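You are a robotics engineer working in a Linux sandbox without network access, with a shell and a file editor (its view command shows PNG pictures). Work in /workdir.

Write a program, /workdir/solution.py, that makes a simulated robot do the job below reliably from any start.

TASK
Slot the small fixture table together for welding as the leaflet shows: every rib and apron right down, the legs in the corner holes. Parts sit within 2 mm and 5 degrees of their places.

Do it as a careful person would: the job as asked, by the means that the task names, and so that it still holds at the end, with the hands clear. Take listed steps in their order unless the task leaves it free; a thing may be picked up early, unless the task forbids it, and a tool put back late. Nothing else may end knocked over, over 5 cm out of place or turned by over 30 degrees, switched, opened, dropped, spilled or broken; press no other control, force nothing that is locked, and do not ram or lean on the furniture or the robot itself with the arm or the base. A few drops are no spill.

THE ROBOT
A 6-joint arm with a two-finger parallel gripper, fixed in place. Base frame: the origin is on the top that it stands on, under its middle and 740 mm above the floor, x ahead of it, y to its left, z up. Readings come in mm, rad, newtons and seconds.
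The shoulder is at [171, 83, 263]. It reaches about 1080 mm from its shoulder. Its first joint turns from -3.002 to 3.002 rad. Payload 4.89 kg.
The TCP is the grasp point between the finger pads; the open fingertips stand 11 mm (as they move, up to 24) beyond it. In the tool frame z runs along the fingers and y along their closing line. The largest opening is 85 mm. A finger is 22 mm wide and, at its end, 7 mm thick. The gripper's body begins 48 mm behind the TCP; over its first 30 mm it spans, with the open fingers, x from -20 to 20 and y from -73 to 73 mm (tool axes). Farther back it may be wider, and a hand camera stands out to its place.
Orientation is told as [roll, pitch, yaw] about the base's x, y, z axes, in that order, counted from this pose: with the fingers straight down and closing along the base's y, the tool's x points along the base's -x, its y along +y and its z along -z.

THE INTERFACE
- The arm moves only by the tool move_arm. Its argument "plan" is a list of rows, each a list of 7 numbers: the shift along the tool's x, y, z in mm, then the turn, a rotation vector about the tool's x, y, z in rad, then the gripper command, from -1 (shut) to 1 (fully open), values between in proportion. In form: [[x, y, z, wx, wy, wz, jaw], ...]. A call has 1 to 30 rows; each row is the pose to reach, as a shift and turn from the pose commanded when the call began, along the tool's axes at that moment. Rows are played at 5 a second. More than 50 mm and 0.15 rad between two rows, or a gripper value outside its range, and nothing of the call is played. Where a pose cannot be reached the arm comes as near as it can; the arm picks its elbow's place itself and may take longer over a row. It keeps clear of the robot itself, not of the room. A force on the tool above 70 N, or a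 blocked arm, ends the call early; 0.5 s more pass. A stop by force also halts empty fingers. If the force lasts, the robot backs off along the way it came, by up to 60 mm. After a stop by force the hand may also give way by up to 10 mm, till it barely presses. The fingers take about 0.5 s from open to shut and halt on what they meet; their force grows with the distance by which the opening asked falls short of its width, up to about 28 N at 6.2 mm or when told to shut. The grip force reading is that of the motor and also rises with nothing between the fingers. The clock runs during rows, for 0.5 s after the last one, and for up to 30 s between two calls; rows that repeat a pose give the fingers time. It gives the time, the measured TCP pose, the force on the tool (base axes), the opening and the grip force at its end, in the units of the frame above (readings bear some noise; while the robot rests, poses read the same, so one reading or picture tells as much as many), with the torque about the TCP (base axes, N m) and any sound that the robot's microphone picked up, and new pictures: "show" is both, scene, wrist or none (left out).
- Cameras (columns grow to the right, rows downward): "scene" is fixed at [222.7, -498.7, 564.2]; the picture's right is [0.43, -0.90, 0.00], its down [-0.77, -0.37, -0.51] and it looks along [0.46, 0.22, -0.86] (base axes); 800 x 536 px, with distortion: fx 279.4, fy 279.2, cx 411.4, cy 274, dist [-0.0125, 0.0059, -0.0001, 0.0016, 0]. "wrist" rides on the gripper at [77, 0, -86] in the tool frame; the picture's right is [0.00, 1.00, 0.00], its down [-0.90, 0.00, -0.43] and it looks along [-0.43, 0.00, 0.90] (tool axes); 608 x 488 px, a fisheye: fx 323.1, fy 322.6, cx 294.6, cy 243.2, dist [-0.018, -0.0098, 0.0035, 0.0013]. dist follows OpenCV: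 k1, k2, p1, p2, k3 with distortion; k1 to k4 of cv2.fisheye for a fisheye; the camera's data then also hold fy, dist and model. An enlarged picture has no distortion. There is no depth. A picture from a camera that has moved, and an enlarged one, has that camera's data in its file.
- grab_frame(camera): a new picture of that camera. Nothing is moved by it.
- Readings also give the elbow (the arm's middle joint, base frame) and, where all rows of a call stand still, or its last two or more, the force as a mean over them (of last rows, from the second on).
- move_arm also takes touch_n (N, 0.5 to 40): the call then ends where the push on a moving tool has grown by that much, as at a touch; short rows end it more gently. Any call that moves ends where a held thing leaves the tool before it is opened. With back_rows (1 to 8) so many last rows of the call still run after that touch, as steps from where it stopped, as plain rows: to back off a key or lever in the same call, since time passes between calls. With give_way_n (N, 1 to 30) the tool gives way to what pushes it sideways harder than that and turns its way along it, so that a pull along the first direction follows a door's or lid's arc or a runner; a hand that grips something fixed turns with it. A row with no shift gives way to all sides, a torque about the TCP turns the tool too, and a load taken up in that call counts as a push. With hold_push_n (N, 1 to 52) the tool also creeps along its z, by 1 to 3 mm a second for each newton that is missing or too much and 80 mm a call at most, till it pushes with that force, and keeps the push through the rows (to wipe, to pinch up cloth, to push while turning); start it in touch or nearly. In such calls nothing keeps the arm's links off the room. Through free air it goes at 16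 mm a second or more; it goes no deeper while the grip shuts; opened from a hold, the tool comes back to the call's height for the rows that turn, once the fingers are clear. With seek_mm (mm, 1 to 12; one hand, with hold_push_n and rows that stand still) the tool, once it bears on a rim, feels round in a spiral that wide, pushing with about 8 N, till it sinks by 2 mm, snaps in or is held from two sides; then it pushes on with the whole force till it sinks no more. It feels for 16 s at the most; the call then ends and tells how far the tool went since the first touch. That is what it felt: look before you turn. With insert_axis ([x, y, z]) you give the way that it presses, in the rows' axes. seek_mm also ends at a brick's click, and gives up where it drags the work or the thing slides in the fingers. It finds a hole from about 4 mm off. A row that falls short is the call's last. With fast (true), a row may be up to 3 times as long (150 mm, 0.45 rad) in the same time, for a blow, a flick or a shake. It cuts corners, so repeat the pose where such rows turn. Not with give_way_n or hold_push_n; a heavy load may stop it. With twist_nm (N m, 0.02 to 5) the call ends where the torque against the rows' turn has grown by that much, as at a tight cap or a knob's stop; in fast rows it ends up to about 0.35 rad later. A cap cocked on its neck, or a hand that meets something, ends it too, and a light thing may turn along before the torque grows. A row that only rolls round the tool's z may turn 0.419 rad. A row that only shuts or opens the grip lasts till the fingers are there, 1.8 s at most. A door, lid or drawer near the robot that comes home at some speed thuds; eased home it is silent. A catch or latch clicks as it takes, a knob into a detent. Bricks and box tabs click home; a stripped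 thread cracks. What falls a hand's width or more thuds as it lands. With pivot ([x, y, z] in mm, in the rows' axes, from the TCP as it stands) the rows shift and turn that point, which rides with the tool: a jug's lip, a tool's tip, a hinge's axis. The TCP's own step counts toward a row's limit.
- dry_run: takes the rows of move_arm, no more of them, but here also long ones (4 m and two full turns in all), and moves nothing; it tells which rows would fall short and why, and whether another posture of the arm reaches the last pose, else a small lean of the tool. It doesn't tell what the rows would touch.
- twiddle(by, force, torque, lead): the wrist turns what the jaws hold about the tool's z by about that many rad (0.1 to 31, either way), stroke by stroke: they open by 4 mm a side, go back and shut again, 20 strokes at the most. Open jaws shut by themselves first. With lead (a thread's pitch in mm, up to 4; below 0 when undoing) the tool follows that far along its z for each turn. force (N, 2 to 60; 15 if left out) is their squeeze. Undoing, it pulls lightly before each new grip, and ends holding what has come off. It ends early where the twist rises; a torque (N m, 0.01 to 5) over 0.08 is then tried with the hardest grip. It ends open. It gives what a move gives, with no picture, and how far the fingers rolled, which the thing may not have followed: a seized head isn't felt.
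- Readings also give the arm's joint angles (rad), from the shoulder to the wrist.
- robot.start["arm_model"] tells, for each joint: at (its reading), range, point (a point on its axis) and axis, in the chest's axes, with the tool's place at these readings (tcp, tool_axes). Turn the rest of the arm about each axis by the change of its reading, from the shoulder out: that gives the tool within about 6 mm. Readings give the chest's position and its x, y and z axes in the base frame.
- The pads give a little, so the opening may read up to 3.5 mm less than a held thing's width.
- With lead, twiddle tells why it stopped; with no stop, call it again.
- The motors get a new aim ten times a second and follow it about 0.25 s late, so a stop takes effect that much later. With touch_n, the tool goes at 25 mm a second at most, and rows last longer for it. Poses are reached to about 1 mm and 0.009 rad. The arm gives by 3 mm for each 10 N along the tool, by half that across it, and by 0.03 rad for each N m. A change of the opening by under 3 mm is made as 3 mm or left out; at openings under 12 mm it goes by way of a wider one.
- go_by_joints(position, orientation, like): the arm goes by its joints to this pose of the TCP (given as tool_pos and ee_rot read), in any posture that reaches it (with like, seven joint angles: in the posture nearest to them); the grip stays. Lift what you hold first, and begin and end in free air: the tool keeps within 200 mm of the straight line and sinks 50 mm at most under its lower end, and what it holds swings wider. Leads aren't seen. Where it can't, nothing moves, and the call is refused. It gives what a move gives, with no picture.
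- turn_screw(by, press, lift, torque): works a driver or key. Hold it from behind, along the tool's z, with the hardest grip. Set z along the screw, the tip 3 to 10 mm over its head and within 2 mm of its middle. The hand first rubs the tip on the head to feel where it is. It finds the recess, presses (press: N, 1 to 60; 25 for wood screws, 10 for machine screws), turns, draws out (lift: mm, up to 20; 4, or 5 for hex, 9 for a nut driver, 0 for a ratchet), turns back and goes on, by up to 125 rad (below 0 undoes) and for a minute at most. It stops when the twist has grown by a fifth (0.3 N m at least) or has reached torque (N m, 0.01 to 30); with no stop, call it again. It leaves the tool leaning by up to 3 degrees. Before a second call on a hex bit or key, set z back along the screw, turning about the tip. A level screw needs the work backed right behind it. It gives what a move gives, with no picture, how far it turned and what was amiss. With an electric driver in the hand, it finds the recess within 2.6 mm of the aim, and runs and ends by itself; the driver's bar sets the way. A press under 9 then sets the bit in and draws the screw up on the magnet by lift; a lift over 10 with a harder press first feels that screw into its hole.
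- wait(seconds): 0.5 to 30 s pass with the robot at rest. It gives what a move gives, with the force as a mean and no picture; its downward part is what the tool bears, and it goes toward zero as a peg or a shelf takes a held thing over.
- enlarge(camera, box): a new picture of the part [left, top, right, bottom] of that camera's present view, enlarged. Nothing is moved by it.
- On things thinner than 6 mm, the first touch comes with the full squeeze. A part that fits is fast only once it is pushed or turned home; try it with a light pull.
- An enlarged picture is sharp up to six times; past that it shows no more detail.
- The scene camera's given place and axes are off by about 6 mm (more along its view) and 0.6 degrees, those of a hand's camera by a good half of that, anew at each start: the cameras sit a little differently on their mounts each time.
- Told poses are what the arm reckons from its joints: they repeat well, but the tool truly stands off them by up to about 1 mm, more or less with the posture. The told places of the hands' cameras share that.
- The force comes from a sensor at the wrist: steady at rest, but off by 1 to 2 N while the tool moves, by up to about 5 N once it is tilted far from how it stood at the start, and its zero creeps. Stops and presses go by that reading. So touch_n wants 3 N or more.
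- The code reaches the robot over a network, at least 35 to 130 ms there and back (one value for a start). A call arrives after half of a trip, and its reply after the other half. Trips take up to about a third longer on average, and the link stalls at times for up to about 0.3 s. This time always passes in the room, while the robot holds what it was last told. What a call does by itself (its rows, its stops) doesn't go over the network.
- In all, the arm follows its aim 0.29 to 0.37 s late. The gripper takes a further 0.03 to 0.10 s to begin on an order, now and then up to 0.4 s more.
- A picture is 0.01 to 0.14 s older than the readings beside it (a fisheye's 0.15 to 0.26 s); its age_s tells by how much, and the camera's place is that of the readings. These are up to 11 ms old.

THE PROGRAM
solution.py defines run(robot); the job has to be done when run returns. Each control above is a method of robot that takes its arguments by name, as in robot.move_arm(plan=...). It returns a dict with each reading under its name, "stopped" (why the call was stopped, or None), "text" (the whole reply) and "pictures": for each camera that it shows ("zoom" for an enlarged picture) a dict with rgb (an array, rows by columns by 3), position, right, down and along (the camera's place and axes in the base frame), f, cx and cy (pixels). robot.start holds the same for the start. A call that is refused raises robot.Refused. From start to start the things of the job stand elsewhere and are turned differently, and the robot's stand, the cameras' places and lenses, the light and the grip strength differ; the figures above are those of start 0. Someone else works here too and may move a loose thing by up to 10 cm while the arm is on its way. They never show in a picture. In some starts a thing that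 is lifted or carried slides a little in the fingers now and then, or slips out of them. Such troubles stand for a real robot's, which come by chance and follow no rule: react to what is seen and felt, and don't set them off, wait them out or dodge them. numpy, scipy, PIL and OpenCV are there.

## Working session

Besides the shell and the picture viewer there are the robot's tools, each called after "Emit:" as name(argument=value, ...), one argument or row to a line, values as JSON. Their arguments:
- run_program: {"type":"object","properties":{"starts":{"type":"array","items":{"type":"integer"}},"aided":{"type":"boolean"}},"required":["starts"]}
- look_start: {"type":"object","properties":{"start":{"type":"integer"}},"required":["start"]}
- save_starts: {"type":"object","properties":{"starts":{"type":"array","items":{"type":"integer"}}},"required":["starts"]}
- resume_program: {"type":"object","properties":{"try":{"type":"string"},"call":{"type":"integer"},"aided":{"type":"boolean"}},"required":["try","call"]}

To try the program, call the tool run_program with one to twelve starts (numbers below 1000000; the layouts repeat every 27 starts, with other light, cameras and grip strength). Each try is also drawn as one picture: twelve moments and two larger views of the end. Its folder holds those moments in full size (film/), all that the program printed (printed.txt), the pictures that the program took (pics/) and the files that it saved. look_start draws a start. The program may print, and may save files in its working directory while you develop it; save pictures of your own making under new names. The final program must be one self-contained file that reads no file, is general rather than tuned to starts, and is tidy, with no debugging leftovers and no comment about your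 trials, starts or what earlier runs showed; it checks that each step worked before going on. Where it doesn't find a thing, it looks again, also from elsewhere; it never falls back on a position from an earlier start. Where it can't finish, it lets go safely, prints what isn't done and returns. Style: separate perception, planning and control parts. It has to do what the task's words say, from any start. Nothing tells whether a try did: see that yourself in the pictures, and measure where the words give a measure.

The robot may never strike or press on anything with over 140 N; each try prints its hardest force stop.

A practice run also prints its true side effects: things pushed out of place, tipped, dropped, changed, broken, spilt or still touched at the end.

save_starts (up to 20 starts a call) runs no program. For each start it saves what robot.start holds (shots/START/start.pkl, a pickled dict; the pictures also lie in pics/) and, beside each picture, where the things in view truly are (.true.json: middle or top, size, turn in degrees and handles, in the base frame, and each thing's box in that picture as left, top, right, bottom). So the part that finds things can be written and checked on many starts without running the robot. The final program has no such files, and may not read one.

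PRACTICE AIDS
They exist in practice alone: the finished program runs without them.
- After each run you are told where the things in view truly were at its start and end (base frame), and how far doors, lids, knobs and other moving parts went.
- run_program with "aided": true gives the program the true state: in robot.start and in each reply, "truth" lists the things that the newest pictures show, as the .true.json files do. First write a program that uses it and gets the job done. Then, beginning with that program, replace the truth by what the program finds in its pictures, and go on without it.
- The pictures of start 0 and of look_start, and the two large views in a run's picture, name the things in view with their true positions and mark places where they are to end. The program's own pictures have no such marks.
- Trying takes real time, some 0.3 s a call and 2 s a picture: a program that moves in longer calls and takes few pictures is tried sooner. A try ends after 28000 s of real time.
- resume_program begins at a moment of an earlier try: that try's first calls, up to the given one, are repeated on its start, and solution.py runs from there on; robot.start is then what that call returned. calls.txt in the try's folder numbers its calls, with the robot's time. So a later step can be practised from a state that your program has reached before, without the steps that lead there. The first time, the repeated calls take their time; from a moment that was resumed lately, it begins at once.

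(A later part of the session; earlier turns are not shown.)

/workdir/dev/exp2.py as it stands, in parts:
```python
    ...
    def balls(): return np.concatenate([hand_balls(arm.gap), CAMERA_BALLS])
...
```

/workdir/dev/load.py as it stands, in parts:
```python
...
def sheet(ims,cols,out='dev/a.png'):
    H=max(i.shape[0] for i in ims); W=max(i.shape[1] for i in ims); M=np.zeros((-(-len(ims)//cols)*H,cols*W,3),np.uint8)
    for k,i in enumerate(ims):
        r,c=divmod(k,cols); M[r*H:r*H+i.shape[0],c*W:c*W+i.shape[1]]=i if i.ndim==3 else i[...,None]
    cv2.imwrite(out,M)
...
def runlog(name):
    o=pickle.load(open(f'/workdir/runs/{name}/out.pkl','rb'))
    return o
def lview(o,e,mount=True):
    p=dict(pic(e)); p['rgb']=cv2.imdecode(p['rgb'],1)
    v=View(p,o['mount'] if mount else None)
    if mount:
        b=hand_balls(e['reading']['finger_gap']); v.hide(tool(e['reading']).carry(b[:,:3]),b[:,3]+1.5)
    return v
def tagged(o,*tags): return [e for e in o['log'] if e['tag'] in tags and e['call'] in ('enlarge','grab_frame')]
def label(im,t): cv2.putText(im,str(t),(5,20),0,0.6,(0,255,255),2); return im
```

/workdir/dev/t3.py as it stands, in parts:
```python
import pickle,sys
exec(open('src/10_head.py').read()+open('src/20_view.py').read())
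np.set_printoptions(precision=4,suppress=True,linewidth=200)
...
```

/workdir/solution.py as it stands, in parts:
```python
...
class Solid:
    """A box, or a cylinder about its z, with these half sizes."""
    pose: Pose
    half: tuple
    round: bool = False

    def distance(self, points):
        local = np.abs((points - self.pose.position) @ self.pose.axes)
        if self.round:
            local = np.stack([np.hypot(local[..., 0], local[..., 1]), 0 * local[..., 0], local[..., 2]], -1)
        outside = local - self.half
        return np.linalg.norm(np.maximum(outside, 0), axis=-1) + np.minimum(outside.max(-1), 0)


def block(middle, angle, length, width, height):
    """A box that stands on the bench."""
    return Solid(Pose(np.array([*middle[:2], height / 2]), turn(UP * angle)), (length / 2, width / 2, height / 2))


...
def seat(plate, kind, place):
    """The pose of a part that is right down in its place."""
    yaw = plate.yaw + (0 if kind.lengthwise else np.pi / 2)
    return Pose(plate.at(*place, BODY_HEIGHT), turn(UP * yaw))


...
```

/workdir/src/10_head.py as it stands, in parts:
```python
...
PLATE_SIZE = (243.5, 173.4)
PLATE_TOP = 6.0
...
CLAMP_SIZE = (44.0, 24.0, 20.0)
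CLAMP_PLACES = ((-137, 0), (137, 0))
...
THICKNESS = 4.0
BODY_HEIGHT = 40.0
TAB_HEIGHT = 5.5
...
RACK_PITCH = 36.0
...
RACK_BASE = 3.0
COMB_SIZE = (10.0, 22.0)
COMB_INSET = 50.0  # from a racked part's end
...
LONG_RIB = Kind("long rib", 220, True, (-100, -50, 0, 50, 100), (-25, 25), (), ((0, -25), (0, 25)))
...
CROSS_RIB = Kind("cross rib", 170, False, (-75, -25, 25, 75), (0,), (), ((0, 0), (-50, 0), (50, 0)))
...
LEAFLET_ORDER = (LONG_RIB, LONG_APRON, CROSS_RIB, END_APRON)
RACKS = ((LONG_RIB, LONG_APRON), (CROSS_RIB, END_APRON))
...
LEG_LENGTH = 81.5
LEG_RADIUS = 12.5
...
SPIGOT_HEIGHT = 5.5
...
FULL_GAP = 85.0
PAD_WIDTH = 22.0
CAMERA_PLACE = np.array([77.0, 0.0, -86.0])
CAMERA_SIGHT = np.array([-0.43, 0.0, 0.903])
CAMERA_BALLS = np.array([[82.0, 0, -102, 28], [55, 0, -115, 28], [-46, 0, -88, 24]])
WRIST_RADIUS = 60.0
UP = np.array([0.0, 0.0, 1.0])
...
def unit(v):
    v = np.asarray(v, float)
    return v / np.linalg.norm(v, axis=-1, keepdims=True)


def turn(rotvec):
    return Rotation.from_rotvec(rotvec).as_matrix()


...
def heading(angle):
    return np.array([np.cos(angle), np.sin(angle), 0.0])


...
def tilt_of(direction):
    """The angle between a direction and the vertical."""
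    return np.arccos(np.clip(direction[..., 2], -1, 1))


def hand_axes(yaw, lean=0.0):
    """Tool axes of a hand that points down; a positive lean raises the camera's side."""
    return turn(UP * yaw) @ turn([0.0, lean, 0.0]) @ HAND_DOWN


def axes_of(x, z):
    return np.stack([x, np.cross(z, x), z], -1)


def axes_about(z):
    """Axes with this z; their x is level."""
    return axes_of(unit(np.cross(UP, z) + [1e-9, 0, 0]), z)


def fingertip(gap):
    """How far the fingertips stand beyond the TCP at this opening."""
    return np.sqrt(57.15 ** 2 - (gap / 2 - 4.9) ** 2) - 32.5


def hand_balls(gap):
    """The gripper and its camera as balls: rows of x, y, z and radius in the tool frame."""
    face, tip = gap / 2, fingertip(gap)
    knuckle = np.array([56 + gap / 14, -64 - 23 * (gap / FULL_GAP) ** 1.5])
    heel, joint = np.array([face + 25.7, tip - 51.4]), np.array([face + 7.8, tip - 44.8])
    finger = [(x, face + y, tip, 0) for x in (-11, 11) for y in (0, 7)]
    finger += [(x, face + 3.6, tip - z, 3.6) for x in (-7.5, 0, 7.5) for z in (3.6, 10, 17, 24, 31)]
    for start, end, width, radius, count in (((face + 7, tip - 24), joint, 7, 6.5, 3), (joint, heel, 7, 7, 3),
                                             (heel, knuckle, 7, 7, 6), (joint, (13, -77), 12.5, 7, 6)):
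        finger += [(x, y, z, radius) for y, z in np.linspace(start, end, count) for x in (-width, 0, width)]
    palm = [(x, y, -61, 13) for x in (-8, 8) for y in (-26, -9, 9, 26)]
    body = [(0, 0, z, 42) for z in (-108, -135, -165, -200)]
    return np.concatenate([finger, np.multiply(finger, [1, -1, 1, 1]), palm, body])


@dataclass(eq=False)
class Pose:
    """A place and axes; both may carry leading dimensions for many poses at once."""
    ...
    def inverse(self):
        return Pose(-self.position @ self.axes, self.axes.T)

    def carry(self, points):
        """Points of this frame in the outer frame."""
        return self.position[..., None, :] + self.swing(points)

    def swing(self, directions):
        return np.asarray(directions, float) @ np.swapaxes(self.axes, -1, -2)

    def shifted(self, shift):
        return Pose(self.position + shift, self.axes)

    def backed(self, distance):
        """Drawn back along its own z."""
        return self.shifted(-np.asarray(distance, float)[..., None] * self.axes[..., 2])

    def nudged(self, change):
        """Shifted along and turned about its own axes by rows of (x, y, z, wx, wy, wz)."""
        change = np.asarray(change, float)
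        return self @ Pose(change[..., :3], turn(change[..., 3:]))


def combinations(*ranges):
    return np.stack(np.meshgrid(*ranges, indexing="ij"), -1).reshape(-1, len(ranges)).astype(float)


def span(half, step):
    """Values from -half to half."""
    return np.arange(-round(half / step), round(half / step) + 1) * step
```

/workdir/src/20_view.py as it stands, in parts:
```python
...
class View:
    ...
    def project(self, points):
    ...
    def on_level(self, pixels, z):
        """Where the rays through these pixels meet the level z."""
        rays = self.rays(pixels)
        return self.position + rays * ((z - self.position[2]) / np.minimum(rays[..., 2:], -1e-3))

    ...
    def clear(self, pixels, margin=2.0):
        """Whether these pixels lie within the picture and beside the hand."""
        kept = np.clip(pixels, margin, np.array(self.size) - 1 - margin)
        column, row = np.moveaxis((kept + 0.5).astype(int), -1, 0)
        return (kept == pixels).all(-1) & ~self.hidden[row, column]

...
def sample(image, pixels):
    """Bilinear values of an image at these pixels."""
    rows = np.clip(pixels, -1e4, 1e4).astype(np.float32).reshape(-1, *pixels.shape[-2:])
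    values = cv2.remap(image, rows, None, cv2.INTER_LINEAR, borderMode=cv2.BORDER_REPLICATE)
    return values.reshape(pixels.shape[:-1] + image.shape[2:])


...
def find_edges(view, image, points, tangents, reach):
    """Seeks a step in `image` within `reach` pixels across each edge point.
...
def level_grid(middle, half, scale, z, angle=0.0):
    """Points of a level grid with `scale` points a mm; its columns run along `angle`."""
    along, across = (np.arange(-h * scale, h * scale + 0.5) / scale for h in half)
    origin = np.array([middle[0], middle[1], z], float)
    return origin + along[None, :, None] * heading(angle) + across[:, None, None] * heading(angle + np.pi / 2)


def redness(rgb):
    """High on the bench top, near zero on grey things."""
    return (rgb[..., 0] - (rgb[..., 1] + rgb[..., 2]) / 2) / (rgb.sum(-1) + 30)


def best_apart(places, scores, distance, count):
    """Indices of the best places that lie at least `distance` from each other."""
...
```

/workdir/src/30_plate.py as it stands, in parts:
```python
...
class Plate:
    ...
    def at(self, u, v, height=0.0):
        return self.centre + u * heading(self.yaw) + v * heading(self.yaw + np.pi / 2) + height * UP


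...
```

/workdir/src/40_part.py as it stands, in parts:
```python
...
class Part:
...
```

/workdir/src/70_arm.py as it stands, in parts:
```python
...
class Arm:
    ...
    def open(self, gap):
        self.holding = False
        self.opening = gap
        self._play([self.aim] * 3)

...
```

```bash
cd /workdir; cat > src/55_bench.py <<'EOF'
# ======================================================================================
# Perception: what is where on the bench
# ======================================================================================

@dataclass(eq=False)
class Solid:
    """A box, or a cylinder about its z, with these half sizes."""
    pose: Pose
    half: tuple
    round: bool = False

    def distance(self, points):
        local = np.abs((points - self.pose.position) @ self.pose.axes)
        if self.round:
            local = np.stack([np.hypot(local[..., 0], local[..., 1]), 0 * local[..., 0], local[..., 2]], -1)
        outside = local - self.half
        return np.linalg.norm(np.maximum(outside, 0), axis=-1) + np.minimum(outside.max(-1), 0)


def block(middle, angle, length, width, height):
    """A box that stands on the bench."""
    return Solid(Pose(np.array([*middle[:2], height / 2]), turn(UP * angle)), (length / 2, width / 2, height / 2))


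def leg_solid(leg):
    return Solid(leg.backed(LEG_LENGTH / 2), (LEG_RADIUS, LEG_RADIUS, LEG_LENGTH / 2), True)


def part_solid(part):
    return Solid(part.pose.backed(BODY_HEIGHT / 2), (part.kind.length / 2, THICKNESS / 2, BODY_HEIGHT / 2))


def rack_solids(parts):
    """The base and the two combs of the rack that these parts stand in."""
    middle = np.mean([part.pose.position for part in parts], 0)
    along, angle = parts[0].pose.axes[:, 0], np.arctan2(*parts[0].pose.axes[1::-1, 0])
    comb, width = parts[0].kind.length / 2 - COMB_INSET, len(parts) * RACK_PITCH - 8
    return [block(middle, angle, 2 * comb + COMB_SIZE[0], width, RACK_BASE),
            *(block(middle + side * comb * along, angle, COMB_SIZE[0], width, COMB_SIZE[1]) for side in (-1, 1))]


class Ground:
    """The bench top as a map, with heights for whatever unknown things cover it.

    Small things count as low; large ones, like the leaning leaflet, rise from their rim inward.
    """
    CELL = 2.0
    HALF = np.array([520.0, 760.0])
    LOW, SLOPE, TALL = 12.0, 1.4, 270.0

    def __init__(self, plate):
        self.frame = Pose(plate.centre * [1, 1, 0], turn(UP * (plate.yaw - np.pi / 2)))
        self.points = level_grid(plate.centre, self.HALF, 1 / self.CELL, 0, plate.yaw - np.pi / 2)
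        self.red = np.zeros(self.points.shape[:2], bool)
        self.off_bench = self.off_unknown = self.into_large = None

    def add(self, views, fixtures):
        """Takes in what these pictures show of the bare bench."""
        for view in views:
            pixels = view.project(self.points)
            steep = np.linalg.norm(self.points - view.position, axis=-1) < 2.6 * view.position[2]
            self.red |= steep & view.clear(pixels) & (sample(redness(view.rgb), pixels) > 0.1)
        patches = ndimage.label(ndimage.binary_opening(self.red))[0]
        bare = patches == np.argmax(np.bincount(patches[patches > 0], minlength=2))
        cells = np.argwhere(bare)[:, ::-1].astype(np.int32)
        hull = cv2.convexHull(np.concatenate([cells, cells * np.int32([0, 1])]))
        bench = cv2.fillConvexPoly(np.zeros(bare.shape, np.uint8), hull, 1) > 0
        known = np.min([solid.distance(self.points + UP) for solid in fixtures], 0) < 8
        unknown = ndimage.binary_erosion(bench, iterations=3, border_value=1) & ~bare & ~known
        large = ndimage.binary_propagation(self._signed(unknown) < -40, mask=unknown)
        self.off_bench, self.off_unknown, self.into_large = self._signed(bench), self._signed(unknown), -self._signed(large)

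    def _signed(self, mask):
        """The distance to a region of the map, below zero within it."""
        if not mask.any():
            return np.full(mask.shape, 1e3)
        return (ndimage.distance_transform_edt(~mask) - ndimage.distance_transform_edt(mask)) * self.CELL

    def _cells(self, points):
        local = ((points - self.frame.position) @ self.frame.axes)[..., :2]
        cells = np.rint((np.clip(local, -self.HALF, self.HALF) + self.HALF) / self.CELL).astype(int)
        return cells[..., 1], cells[..., 0]

    def holds(self, points):
        """Whether loose things can lie at these points."""
        cells = self._cells(points)
        return (self.off_bench[cells] < 25) & (self.into_large[cells] < 40)

    def distance(self, points):
        cells, z = self._cells(points), points[..., 2]

        def over(off, height):
            return np.where(off > 0, np.hypot(off, np.maximum(z - height, 0)), z - height)

        tall = (z - np.minimum(self.SLOPE * self.into_large[cells], self.TALL)) / np.hypot(1, self.SLOPE)
        return np.min([over(self.off_bench[cells], 0), over(self.off_unknown[cells], self.LOW), tall], 0)

    def open_places(self, room):
        """Places with this much bare bench all round."""
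        return self.points[::8, ::8][((self.off_bench < -room) & (self.off_unknown > room))[::8, ::8]]

    def front_edge(self):
        """Places along the edge that faces away from the robot, and the way outward."""
        rows = np.nonzero((self.off_bench < 0).any(1))[0][::12]
        return self.points[rows, (self.off_bench[rows] < 0).sum(1) - 1], self.frame.axes[:, 0]


def fit_bench_edge(view, place, outward):
    """The point of the bench's edge nearest to `place` and the true way outward; or None."""
    along, steps = np.cross(UP, outward), span(110, 4)
    points = place + np.outer(steps, along)
    pixels, _, height = find_edges(view, redness(view.rgb) * 400, points, -along, 16)
    found = height > 0.5 * np.percentile(height, 70)
    if np.sum(found & (height > 20)) < 12:
        return None
    offsets = (view.on_level(pixels[found], 0) - place) @ outward
    slope, offset = least_squares(lambda x: np.polyval(x, steps[found]) - offsets, [0, np.median(offsets)],
                                  loss="cauchy", f_scale=0.4).x
    return place + offset * outward, unit(outward - slope * along)


class Bench:
    """All that is known to be on the bench."""

    def __init__(self, plate):
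        self.plate = plate
        self.ground = Ground(plate)
        self.fixtures = [block(plate.centre, plate.yaw, *PLATE_SIZE, PLATE_TOP),
                         *(block(plate.at(*place), plate.yaw, *CLAMP_SIZE) for place in CLAMP_PLACES)]
        self.parts, self.legs = [], []  # the loose ones
        self.seated, self.set_legs = {}, {}  # by their place on the plate

    def seat(self, kind, place, plate=None):
        """The pose of a part that is right down in its place."""
        plate = plate or self.plate
        return Pose(plate.at(*place, BODY_HEIGHT), turn(UP * (plate.yaw + (0 if kind.lengthwise else np.pi / 2))))

    def socket(self, hole):
        """The pose of a leg that stands in this hole."""
        return Pose(self.plate.at(*hole, LEG_LENGTH - SPIGOT_HEIGHT), np.eye(3))

    def all_parts(self):
        return [*self.parts, *self.seated.values()]

    def all_legs(self):
        return [*self.legs, *self.set_legs.values()]

    def missing_parts(self, kind):
        return len(kind.places) - sum(part.kind is kind for part in self.all_parts())

    def things(self, but=()):
        """The solids of everything except the ground and these parts or legs."""
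        return [*self.fixtures, *(part_solid(part) for part in self.all_parts() if part not in but),
                *(leg_solid(leg) for leg in self.all_legs() if leg not in but)]

    def solids(self, but=()):
        return [*self.things(but), self.ground]


EOF
cat > src/60_reach.py <<'EOF'
# ======================================================================================
# Planning: what the arm reaches and what the hand keeps clear of
# ======================================================================================

TRAVEL_MARGIN = 16.0


class Reach:
    """Closed-form kinematics of the arm, in the posture with the elbow up."""

    def __init__(self, start):
        model, chest = start["arm_model"], np.array(start["chest position"], float)
        points, axes = np.array(model["point"]) + chest, np.array(model["axis"])
        in_plane = points - np.outer(points @ axes[1], axes[1])
        self.shoulder = np.array([*points[0, :2], points[1, 2]])
        self.stretch = np.linalg.norm(in_plane[3] - in_plane[1]) + np.linalg.norm(in_plane[4] - in_plane[3])
        self.side_offset = (points[5] - self.shoulder) @ axes[1]
        self.wrist_length = abs((points[6] - points[5]) @ axes[5])
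        self.hand_length = (np.array(model["tcp"]) + chest - points[5]) @ axes[6]

    def wrist(self, position, pointing):
        """The wrist's last joint centre, the axis that leads to it, and the arm's sideways axis."""
        centre = position - self.hand_length * pointing
        x, y, _ = np.moveaxis(centre - self.shoulder, -1, 0)
        bearing = np.arctan2(y, x) - np.arcsin(self.side_offset / np.maximum(np.hypot(x, y), self.side_offset))
        side = np.stack([-np.sin(bearing), np.cos(bearing), 0 * bearing], -1)
        return centre, unit(np.cross(pointing, side)), side

    def bearing(self, place):
        return np.arctan2(*(place - self.shoulder)[1::-1])

    def roll(self, pose):
        """The angle of the last joint."""
        link = self.wrist(pose.position, pose.axes[..., 2])[1]
        return np.arctan2((pose.axes[..., 1] * link).sum(-1), -(pose.axes[..., 0] * link).sum(-1))

    def rolled(self, position, pointing, roll):
        link = self.wrist(position, pointing)[1]
        x = -np.cos(roll)[..., None] * link - np.sin(roll)[..., None] * np.cross(pointing, link)
        return Pose(position, axes_of(x, pointing))

    def allows(self, pose, spare=6.0):
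        centre, link, side = self.wrist(pose.position, pose.axes[..., 2])
        stretch = np.linalg.norm(centre - self.wrist_length * link - self.side_offset * side - self.shoulder, axis=-1)
        sideways = np.abs((pose.axes[..., 2] * side).sum(-1))
        return ((stretch < self.stretch - spare) & (stretch > 160 + spare) & (sideways < 0.93 - spare / 200)
                & (np.abs(self.roll(pose)) < 3.0 - spare / 60))

    def wrist_balls(self, pose):
        """Centres of balls of WRIST_RADIUS that cover the wrist."""
        centre, link, side = self.wrist(pose.position, pose.axes[..., 2])
        second = centre - self.wrist_length * link
        return np.stack([centre, second, second - self.side_offset / 2 * side, second - self.side_offset * side], -2)

    def line(self, start, goal, shares):
        """Poses on the straight way between two poses that keeps the last joint within its range."""
        def blend(a, b):
            return a + np.multiply.outer(shares, b - a)

        return self.rolled(blend(start.position, goal.position), unit(blend(start.axes[:, 2], goal.axes[:, 2])),
                           blend(self.roll(start), self.roll(goal)))


def leg_balls(leg):
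    depths = np.linspace(LEG_RADIUS, LEG_LENGTH - LEG_RADIUS, 6)
    return np.column_stack([leg.carry(np.outer(depths, -UP)), np.full(6, LEG_RADIUS + 2)])


def part_balls(kind, pose):
    points = combinations(np.linspace(-0.5, 0.5, 23) * kind.length, [0], [-2, -BODY_HEIGHT / 2, -BODY_HEIGHT - 3])
    return np.column_stack([pose.carry(points), np.full(len(points), 2.0)])


def clearance(hands, balls, solids, reach=None):
    """The least distance from these balls of the tool frame (and the wrist) to the solids, for each pose."""
    centres, radii = hands.carry(balls[:, :3]), balls[:, 3]
    if reach is not None:
        centres = np.concatenate([centres, reach.wrist_balls(hands)], -2)
        radii = np.concatenate([radii, np.full(4, WRIST_RADIUS)])
    tracks = centres.reshape(-1, len(radii), 3)
    low, high = tracks.min(0), tracks.max(0)
    spread = np.linalg.norm(high - low, axis=-1) / 2 + radii
    least = np.full(centres.shape[:-2], 50.0)
    for solid in solids:
        close = solid.distance((low + high) / 2) - spread < 50
        if close.any():
            least = np.minimum(least, (solid.distance(centres[..., close, :]) - radii[close]).min(-1))
    return least


def raised(reach, pose, height):
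    """This pose lifted to at least `height`, and leant outward as far as the arm then needs."""
    position = pose.position + max(height - pose.position[2], 0) * UP
    easy = 0.6 * heading(reach.bearing(position)) - 0.8 * UP
    for share in np.linspace(0, 1, 11):
        lifted = reach.rolled(position, unit((1 - share) * pose.axes[:, 2] + share * easy), reach.roll(pose))
        if reach.allows(lifted, 2):
            break
    return lifted


def plan_travel(reach, start, goal, balls, solids):
    """The corners of the lowest way from start to goal that passes clear over everything."""
    shares = np.linspace(0, 1, 30)
    best, most = None, -np.inf
    for height in np.arange(min(start.position[2], goal.position[2]), 400, 10.0):
        first, second = raised(reach, start, height), raised(reach, goal, height)
        middle = reach.line(first, second, np.array(0.5))
        for corners in ([first, second], [first, raised(reach, middle, height), second]):
            ways = [reach.line(a, b, shares) for a, b in zip(corners, corners[1:])]
            if all(reach.allows(way, 1).all() for way in ways):
                room = min(clearance(way, balls, solids, reach).min() for way in ways)
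                if room > TRAVEL_MARGIN:
                    return [*corners, goal]
                if room > most + 1:
                    best, most = [*corners, goal], room
                break
    return best


def viewpoints(reach, solids, target, distance, yaws, leans):
    """The reachable and clear hand poses, by these leans and then yaws, that have `target` mid-picture."""
    axes = np.array([hand_axes(yaw, lean) for lean in leans for yaw in yaws])
    hands = Pose(target - axes @ (CAMERA_PLACE + distance * CAMERA_SIGHT), axes)
    return hands[reach.allows(hands) & (clearance(hands, body_balls(FULL_GAP), solids, reach) > TRAVEL_MARGIN + 2)]


def spread_viewpoints(reach, solids, target, distance, count, start):
    """Hand poses that look down on `target` from well-spread sides, in a handy order."""
    hands = viewpoints(reach, solids, target, distance, np.radians(np.arange(0, 360, 15)),
                       (0.1, -0.05, -0.2, -0.35, -0.5, 0.75, 0.9))
    if not len(hands.position):
        return []
    sights, rolls = hands.swing([CAMERA_SIGHT])[:, 0], reach.roll(hands)
    cost = np.abs(tilt_of(-sights) - 0.42) + 0.3 * tilt_of(-hands.axes[..., 2]) + 0.06 * np.abs(rolls - reach.roll(start))
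    chosen = []
    for _ in range(count):
        apart = np.linalg.norm(sights[:, None] - sights[chosen], axis=-1).min(1, initial=0.62)
        chosen.append(int(np.argmin(cost - 2 * apart)))
    chosen.sort(key=lambda i: rolls[i], reverse=reach.roll(start) > rolls[chosen].mean())
    return [hands[i] for i in chosen]


EOF
cat > src/65_grasp.py <<'EOF'
# ======================================================================================
# Planning: grasps
# ======================================================================================

PART_GAP = 17.0  # opening that passes between the parts in a rack
LEG_GAP = 38.0
APPROACH = 45.0
OVERHANG = 14.5  # of a flat part over the bench's edge
GRASP_MARGIN = 1.5


@dataclass(eq=False)
class Grip:
    """A way to hold a thing: the hand's pose in the thing's frame, the opening before, and its drawbacks."""
    hand: Pose
    gap: float
    width: float
    cost: float = 0.0
    seats: bool = False  # a part held so can go straight into its place


@dataclass(eq=False)
class Move:
    """A grip, the pose that the thing is to get by it, and whether that is its place on the plate."""
    grip: Grip
    target: Pose
    final: bool


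def flipped(pose):
    """The same place for a part, end for end."""
    return pose.nudged([0, 0, 0, 0, 0, np.pi])


def face_grips(kind):
    """Grips on a part's faces, from its top edge or its bottom edge."""
    best_lean = 0.17 if kind.lengthwise else -0.08  # lets the camera gauge the held part
    sides = combinations((0, np.pi), (0, np.pi))
    for depth, along, lean, gap in combinations((30, 22, 15, 11.5), (0, -6, 6, -25, 25, -50, 50),
                                                (0.17, 0.06, -0.08, -0.25, 0.35), (PART_GAP, 11)):
        axes = hand_axes(0, lean)
        hand = Pose(np.array([along, 0, -depth]) - fingertip(THICKNESS) * axes[:, 2], axes)
        cost = (30 - depth) / 40 + abs(along) / 50 + abs(lean - best_lean) + (PART_GAP - gap) / 20
        for roll, yaw in sides:
            side = Pose(-BODY_HEIGHT * UP * (roll > 0), turn([roll, 0, 0]) @ turn(UP * yaw))
            seats = roll == 0 and abs(along) <= (25 if kind.lengthwise else 6)
            yield Grip(side @ hand, gap, THICKNESS, cost + 2 * (roll > 0), seats)


def pinch_grips(kind):
    """Grips across a flat part's width; the shut fingertips end level with its far face."""
    for along, lean, skew, gap in combinations((0, -12, 12, -25, 25, -40, 40, -55, 55), (0, -0.25, 0.25, -0.5, 0.5),
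                                               (0, -0.25, 0.25), (58, 51)):
        on_tab = any(abs(along - tab) < 19 for tab in kind.tabs)
        width = BODY_HEIGHT + TAB_HEIGHT * on_tab
        axes = turn([skew, 0, 0]) @ hand_axes(0, lean)
        sink = THICKNESS / 2 - PAD_WIDTH / 2 * abs(np.sin(lean)) + width / 2 * abs(np.sin(skew))
        hand = Pose(np.array([along, 0, -sink]) - fingertip(width) * axes[:, 2], axes)
        cost = abs(along) / 50 + abs(lean) + 2 * abs(skew) + (58 - gap) / 25
        for roll, yaw in combinations((-np.pi / 2, np.pi / 2), (0, np.pi)):
            side = Pose(-width / 2 * UP, turn([roll, 0, 0]) @ turn(UP * yaw))
            if gap > width + 7:
                yield Grip(side @ hand, gap, width, cost)


def hand_fits(reach, hand, gap, solids, lift=0.0):
    """Whether the open hand can come along its fingers to this pose, and then rise by `lift`."""
    way = hand.backed(np.array([0, 0.25, 0.6, 1]) * APPROACH)
    return (reach.allows(way).all() and reach.allows(hand.shifted(lift * UP), 2)
            and clearance(way, body_balls(gap), solids, reach).min() > GRASP_MARGIN)


def overhanging(place, outward):
    """The poses of a flat part over the bench's edge: top edge outward first, each with either face up."""
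    for z, beyond in ((outward, OVERHANG), (-outward, OVERHANG - BODY_HEIGHT)):
        for x in (np.cross(UP, outward), np.cross(outward, UP)):
            yield Pose(place + beyond * outward + THICKNESS / 2 * UP, axes_of(x, z))


def plan_part_move(reach, part, seat, edge, solids):
    """The best way to bring a part to its seat or else to the bench's `edge`, to be taken anew there; or None."""
    def cost(grip):
        hand = part.pose @ grip.hand
        return grip.cost + 2 * (not grip.seats) + 0.4 * tilt_of(-hand.axes[:, 2]) + 0.04 * abs(reach.roll(hand) + 0.5)

    grips = [*face_grips(part.kind), *([] if part.racked else pinch_grips(part.kind))]
    for grip in sorted((grip for grip in grips if (part.pose @ grip.hand).axes[2, 2] < 0.1), key=cost):
        if not hand_fits(reach, part.pose @ grip.hand, grip.gap, [*solids, part_solid(part)], 60):
            continue
        seats = sorted((seat, flipped(seat)), key=lambda pose: abs(reach.roll(pose @ grip.hand) + 0.5))
        for target in seats if grip.seats else ():
            if hand_fits(reach, target @ grip.hand, PART_GAP, solids, 70):
                return Move(grip, target, True)
        for target in overhanging(*edge) if edge else ():
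            if hand_fits(reach, (target @ grip.hand).shifted(2 * UP * (grip.width > THICKNESS)), grip.gap, solids, 60):
                return Move(grip, target, False)
    return None


def choose_edge(reach, bench):
    """A free place on the bench's front edge where a level hand can take a part, and the way outward; or None."""
    places, outward = bench.ground.front_edge()
    patch = combinations(np.arange(-70, 1, 10), np.arange(-130, 131, 10), [4]) @ bench.ground.frame.axes.T
    grip = next(grip for grip in face_grips(LONG_RIB) if grip.hand.position[2] > 12)
    for place in sorted(places, key=lambda place: np.linalg.norm(place - bench.plate.centre)):
        free = (min(solid.distance(place + patch).min() for solid in bench.things()) > 15
                and bench.ground.distance(place + patch).min() > 3.9
                and bench.ground.holds(place + patch + 15 * outward).all())
        hands = [pose.shifted(4 * outward) @ grip.hand for pose in overhanging(place, outward)][:2]
        if free and any(hand_fits(reach, hand, PART_GAP, bench.solids(), 150) for hand in hands):
            return place, outward
    return None


def leg_grips(level):
    """Grips on a leg, for a move in which it is tilted by at most the angle `level`."""
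    depths = np.arange(3.0, LEG_LENGTH - SPIGOT_HEIGHT)
    tip = fingertip(2 * LEG_RADIUS)
    for slant in np.radians(np.arange(-135, 136, 15)):
        axes = hand_axes(0, slant)
        for depth, overlap in combinations((10, 16, 24, 32, 40, 48), (-3, 0, 3, 8, 13)):
            hand = Pose(-depth * UP - (tip - overlap) * axes[:, 2], axes)
            x, _, z = hand.inverse().carry(np.outer(depths, -UP)).T
            touching = depths[(np.abs(x) < PAD_WIDTH / 2) & (z < tip) & (z > tip - 36)]
            if len(touching) >= 8:
                weakness = (12 + np.sin(level) * abs(touching.mean() - 39)) / len(touching)
                if weakness < 2.6:
                    yield Grip(hand, LEG_GAP, 2 * LEG_RADIUS, weakness)


def best_spin(reach, leg, hand, gap, solids):
    """The leg's pose, spun about its axis, that best suits this hand on it, and its cost; or None."""
    spins = np.outer(np.radians(np.arange(0, 360, 7.5)), UP)
    legs = leg @ Pose(np.zeros_like(spins), turn(spins))
    hands = legs @ hand
    usable = (hands.axes[:, 2, 2] < -0.45) & reach.allows(hands) & reach.allows(hands.backed(APPROACH))
    usable &= reach.allows(hands.shifted(60 * UP), 2)
    if usable.any():
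        usable[usable] = clearance(hands[usable], body_balls(2 * LEG_RADIUS)[::2], solids) > 1
    if not usable.any():
        return None
    legs, hands = legs[usable], hands[usable]
    room = np.min([clearance(hands.backed(back), body_balls(gap), solids, reach)
                   for back in (0, APPROACH / 2, APPROACH)], 0)
    cost = (tilt_of(-hands.axes[..., 2]) + 2 * np.abs(hands.axes[:, 2, 1]) + 0.06 * np.abs(reach.roll(hands))
            + 2 / np.clip(room, 3, 30) + 0.3 * ~reach.allows(hands.shifted(100 * UP), 25))
    cost[room < 2.5] = np.inf
    return (legs[np.argmin(cost)], cost.min()) if np.isfinite(cost.min()) else None


def plan_leg_move(reach, leg, target, solids, skew=0.0):
    """The best grip to take a leg and set it down at `target`, and both poses as spun for it; or None.

    With `skew`, the fingers shut askew on a lying leg and so turn it about its middle first.
    """
    middle = leg.backed(LEG_LENGTH / 2)
    turned = Pose(middle.position, turn(UP * skew) @ middle.axes).backed(-LEG_LENGTH / 2)
    gap = LEG_GAP + 28 * abs(skew)
    tilts = tilt_of(np.array([leg.axes[:, 2], target.axes[:, 2]]))

    def least_cost(grip):
        return grip.cost + np.abs(tilt_of(-grip.hand.axes[:, 2]) - tilts).sum()

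    best, lowest = None, np.inf
    for grip in sorted(leg_grips(min(tilts.max(), np.pi / 2)), key=least_cost):
        if least_cost(grip) + 0.3 >= lowest:
            break
        if clearance(turned @ grip.hand, body_balls(gap), [leg_solid(leg)]) < 2:
            continue
        pick = best_spin(reach, turned, grip.hand, gap, solids)
        place = pick and best_spin(reach, target, grip.hand, LEG_GAP - 5, solids)
        if place and grip.cost + pick[1] + place[1] < lowest:
            best, lowest = (Grip(grip.hand, gap, grip.width), pick[0], place[0]), grip.cost + pick[1] + place[1]
    return best


def parking_places(reach, bench, leg):
    """Free places for a leg, well away from the plate and the racks, the handiest first."""
    places = bench.ground.open_places(62)
    room = np.min([solid.distance(places + 20 * UP) for solid in bench.things(but=[leg])], 0)
    cost = (np.abs(np.linalg.norm((places - reach.shoulder)[:, :2], axis=1) - 560) - 2 * np.minimum(room, 130)
            + 0.3 * np.linalg.norm(places - leg.position, axis=1))
    return places[best_apart(places, (cost.max(initial=0) + 1 - cost) * (room > 65), 100, 4)]


def plan_parking(reach, bench, leg):
    """A move that puts a leg aside, upright if it can or else lying ready to be raised; or None."""
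    solids = bench.solids(but=[leg])
    places = parking_places(reach, bench, leg)
    for place in places[:2]:
        if plan := plan_leg_move(reach, leg, Pose(place + LEG_LENGTH * UP, np.eye(3)), solids):
            return plan
    for skew in (0, -0.3, 0.3, -0.6, 0.6) if tilt_of(leg.axes[:, 2]) > 1.2 else (0,):
        for place, angle in itertools.product(places[:2], (0, 0.8, -0.8, 1.6, -1.6)):
            axis = heading(reach.bearing(place) + angle)
            target = Pose(place + LEG_RADIUS * UP + LEG_LENGTH / 2 * axis, axes_about(axis))
            if plan := plan_leg_move(reach, leg, target, solids, skew):
                return plan
    return None


EOF
python - <<'EOF'
def sub(f,a,b):
    s=open(f).read(); assert a in s,(f,a); open(f,'w').write(s.replace(a,b))
sub('src/10_head.py','''@dataclass(eq=False)
class Pose''','''@functools.lru_cache
def body_balls(gap):
    """The gripper with its camera."""
    return np.concatenate([hand_balls(gap), CAMERA_BALLS])


@dataclass(eq=False)
class Pose''')
sub('src/10_head.py','The gripper and its camera as balls','The gripper as balls')
sub('src/10_head.py','''        return self.shifted(-np.asarray(distance, float)[..., None] * self.axes[..., 2])''','''        position = self.position - np.asarray(distance, float)[..., None] * self.axes[..., 2]
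        return Pose(position, np.broadcast_to(self.axes, position.shape + (3,)))''')
EOF
cat > dev/t27.py <<'EOF'
exec(open('dev/load.py').read())
K={k.name:k for k in LEAFLET_ORDER}
def world(name):
    o=runlog(name); st=pickle.load(open(f'shots/{int(name.split("start")[1])%27}/start.pkl','rb')); R=Reach(st)
    B=Bench(Plate(*o['plate'])); E=tagged(o,'first','survey'); V=[lview(o,e) for e in E]
    T={t['name']+str(t['centre']):t for e in E for t in e['truth']}.values()
    for kinds in RACKS:
        P=[Part(K[t['name']],Pose(np.array(t['centre'])+22.5*UP,turn(UP*np.radians(t['yaw']))),True) for t in T if t['name'] in [k.name for k in kinds]]
        B.parts+=P; B.fixtures+=rack_solids(P)
    for t in T:
        if t['name']!='table leg': continue
        a=UP if t['tilt']==0 else heading(np.radians(t['yaw']+90))
        if t['tilt'] and (a[0]<-.5 or a[1]>.5): a=-a
        B.legs.append(Pose(np.array(t['centre'])+[0,0,.5*(t['tilt']>0)]+40.75*a,axes_about(a)))
    t0=time.time(); B.ground.add(V,B.fixtures); print('ground %.1f'%(time.time()-t0))
    return o,R,B
if __name__=='__main__':
  ims=[]
  for s in (36,32,43,46):
    o,R,B=world(f'010_start{s}'); G=B.ground
    t0=time.time(); edge=choose_edge(R,B); print(s,'edge',edge,'%.1f'%(time.time()-t0))
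    for p in B.parts[:1]+B.parts[3:5]+B.parts[-1:]:
        t0=time.time(); m=plan_part_move(R,p,B.seat(p.kind,p.kind.places[0]),edge,B.solids([p,*B.legs])); print('  ',p.kind.name,p.pose.position,m and (m.grip.cost,m.final),'%.1f'%(time.time()-t0))
    for pos,x in (((330,-650,2),0.3),((300,-450,8),1.5)):
        p=Part(LONG_RIB,Pose(B.plate.centre*[1,1,0]+np.array(pos)-[200,-450,0]-(130,0,0)*np.array(pos[2]>2),axes_of(heading(x+1),heading(x+1+np.pi/2))))
        t0=time.time(); m=plan_part_move(R,p,B.seat(p.kind,p.kind.places[0]),edge,B.solids(B.legs)); print('   flat',m and (m.grip.cost,m.final,m.grip.width),'%.1f'%(time.time()-t0))
    p=Part(CROSS_RIB,next(overhanging(*edge))); t0=time.time(); m=plan_part_move(R,p,B.seat(p.kind,p.kind.places[0]),edge,B.solids(B.legs)); print('   edge',m and (m.grip.cost,m.final,m.grip.hand.position),'%.1f'%(time.time()-t0))
    print('   park',parking_places(R,B,B.legs[0])[:,:2].tolist())
    h=np.where(G.off_bench<0,60,0)+np.where(G.off_unknown<0,80,0)+np.clip(G.into_large,0,115); im=np.dstack([h]*3).astype(np.uint8)
    im[np.min([f.distance(G.points+UP*5) for f in B.things()],0)<0]=(0,200,0); ims.append(im[::-1])
  sheet(ims,4)
EOF
python dev/t27.py
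```

```text
ground 0.8
36 edge (array([549.8365, -92.2422,   0.    ]), array([1.    , 0.0026, 0.    ])) 0.1
   long rib [ 354.  -810.    49.5] (np.float64(0.0), True) 0.1
   long rib [ 246.  -810.    49.5] (np.float64(0.0), True) 0.1
   cross rib [ 330.  -282.    49.5] (np.float64(0.0), True) 0.1
   end apron [ 330.  -138.    49.5] (np.float64(0.2), True) 0.1
   flat (np.float64(0.24), False, 45.5) 0.3
   flat (np.float64(0.0), False, 40.0) 0.7
   edge (np.float64(0.5825), True, array([ 7.964 , -0.    , 12.9978])) 0.3
   park [[163.0357096381525, -555.2466348182295], [99.49227175978145, -731.4119875485482], [482.5368008777837, -362.41755844050874], [482.8272035041658, -474.41718195020894]]
ground 0.8
32 edge (array([550.874 , -69.3081,   0.    ]), array([ 1.    , -0.0004,  0.    ])) 0.1
   long rib [ 354.  -760.    49.5] (np.float64(0.0), True) 0.1
   long rib [ 246.  -760.    49.5] (np.float64(0.0), True) 0.1
   cross rib [ 330.  -232.    49.5] (np.float64(0.0), True) 0.1
   end apron [330.  -88.   49.5] (np.float64(0.2), True) 0.1
   flat (np.float64(0.24), False, 45.5) 0.3
   flat (np.float64(0.0), False, 40.0) 0.6
   edge (np.float64(0.4625), True, array([ 1.964 , -0.    , 12.9978])) 0.2
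   park [[162.6856265346888, -571.1624910166173], [482.7636505786654, -363.28257730655366], [482.8056756552787, -251.28258519096048], [178.72765048495822, -459.1685024833975]]
ground 0.8
43 edge (array([ 547.255 , -117.3386,    0.    ]), array([1.   , 0.001, 0.   ])) 0.1
   long rib [ 354.  -710.    49.5] (np.float64(0.0), True) 0.1
   long rib [ 246.  -710.    49.5] (np.float64(0.0), True) 0.1
   cross rib [ 330.  -182.    49.5] (np.float64(0.0), True) 0.1
   end apron [330.  -38.   49.5] (np.float64(0.32), True) 0.1
   flat (np.float64(0.24), False, 45.5) 0.3
   flat (np.float64(0.0), False, 40.0) 0.7
   edge (np.float64(0.5825), True, array([ 7.964 , -0.    , 12.9978])) 0.2
   park [[481.5279467380437, -377.4077207685456], [481.37680658404133, -233.40780008574154], [114.01515660044105, -841.7937122511423], [480.94017947247903, 182.5919707756923]]
ground 0.8
46 edge (array([ 500.428 , -335.9966,    0.    ]), array([1.    , 0.0023, 0.    ])) 0.0
   long rib [ 304.  -860.    49.5] (np.float64(0.11000000000000001), True) 0.1
   long rib [ 196.  -860.    49.5] (np.float64(0.11000000000000001), True) 0.1
   cross rib [ 280.  -332.    49.5] (np.float64(0.0), True) 0.1
   end apron [ 280.  -188.    49.5] (np.float64(0.2), True) 0.1
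   flat (np.float64(0.5), False, 45.5) 0.3
   flat (np.float64(0.0), False, 40.0) 0.5
   edge (np.float64(0.7125), True, array([ 4.1579,  0.    , 12.7221])) 0.2
   park [[432.606801209192, -414.1520341076673], [128.93728568387914, -558.8476641060256], [97.19379333490767, -670.9206345025079], [432.86322499128914, -526.1517405664075]]
```

View /workdir/dev/a.png

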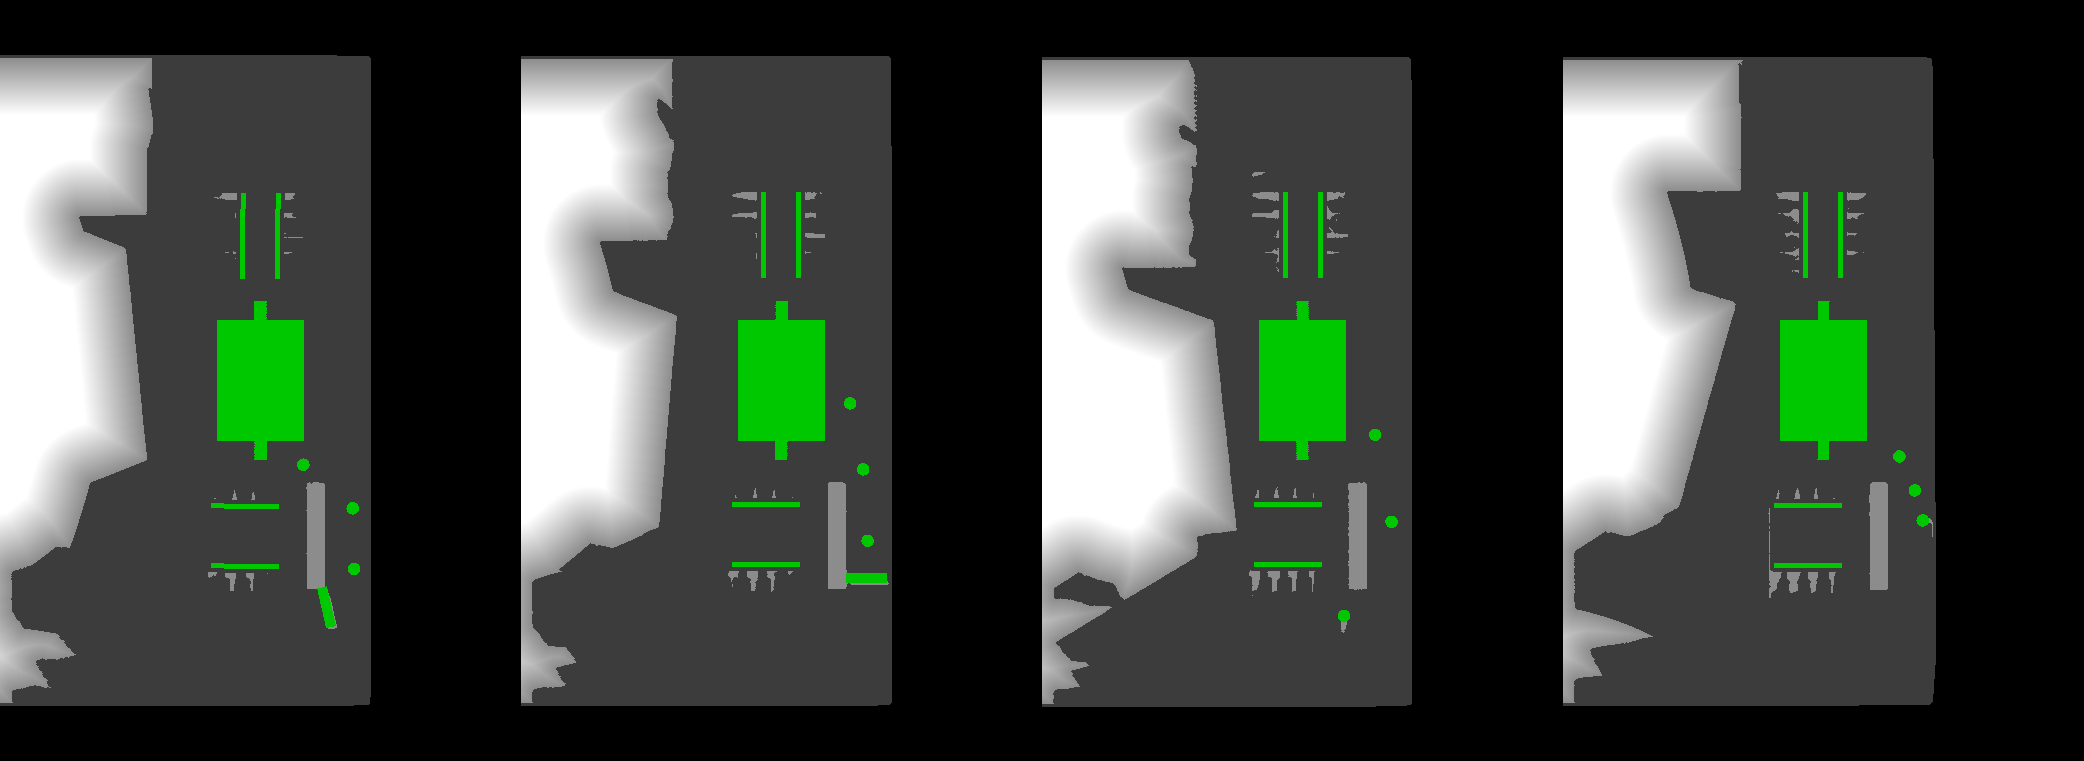

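```bash
cd /workdir; python - <<'EOF'
def sub(f,a,b):
    s=open(f).read(); assert a in s,(f,a); open(f,'w').write(s.replace(a,b))
sub('src/55_bench.py','''    def add(self, views, fixtures):
        """Takes in what these pictures show of the bare bench."""''','''    def add(self, views, things):
        """Takes in what these pictures show of the bare bench; `things` are the solids known to be on it."""''')
sub('src/55_bench.py','''        known = np.min([solid.distance(self.points + UP) for solid in fixtures], 0) < 8
        unknown = ndimage.binary_erosion(bench, iterations=3, border_value=1) & ~bare & ~known
''','''        unknown = bench & ~bare
        for solid in things:
            unknown[unknown] = solid.distance(self.points[unknown] + 8 * UP) > 7
        unknown = ndimage.binary_opening(unknown, np.ones((7, 7)))
''')
sub('src/55_bench.py','''        """Places with this much bare bench all round."""
        return self.points[::8, ::8][((self.off_bench < -room) & (self.off_unknown > room))[::8, ::8]]''','''        """Places with this much bare bench all round, and far from large things."""
        free = (self.off_bench < -room) & (self.off_unknown > room) & (self.into_large < -3 * room)
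        return self.points[::8, ::8][free[::8, ::8]]''')
EOF
python - <<'EOF'
exec(open('/workdir/dev/t27.py').read().split("if __name__")[0])
for s in (36,43):
    o,R,B=world(f'010_start{s}'); p=B.parts[-1]
    for g in sorted(face_grips(p.kind),key=lambda g:g.cost)[:2]:
        h=p.pose@g.hand; way=h.backed(np.array([0,45.])); c,l,sd=R.wrist(way.position,way.axes[...,2])
        print(R.allows(way),np.linalg.norm(c-R.wrist_length*l-R.side_offset*sd-R.shoulder,axis=-1),R.roll(h),[round(float(clearance(way,body_balls(17.),[x],R).min())) for x in B.solids()][-3:],R.wrist_length,R.side_offset,R.hand_length)
EOF
```

```text
ground 0.5
[ True  True] [195.3606 209.8748] 2.2722294260343237 [50, 50, 19] 99.97034000000001 134.01817 241.99845000000002
[False False] [152.1538 160.3753] -0.9954464255864561 [50, 50, 19] 99.97034000000001 134.01817 241.99845000000002
ground 0.5
[False  True] [164.2201 181.3332] 2.5395952642398516 [50, 50, 19] 100.01727 133.95184 242.01403
[False False] [114.292  124.8928] -0.7118733565580506 [50, 50, 19] 100.01727 133.95184 242.01403
```

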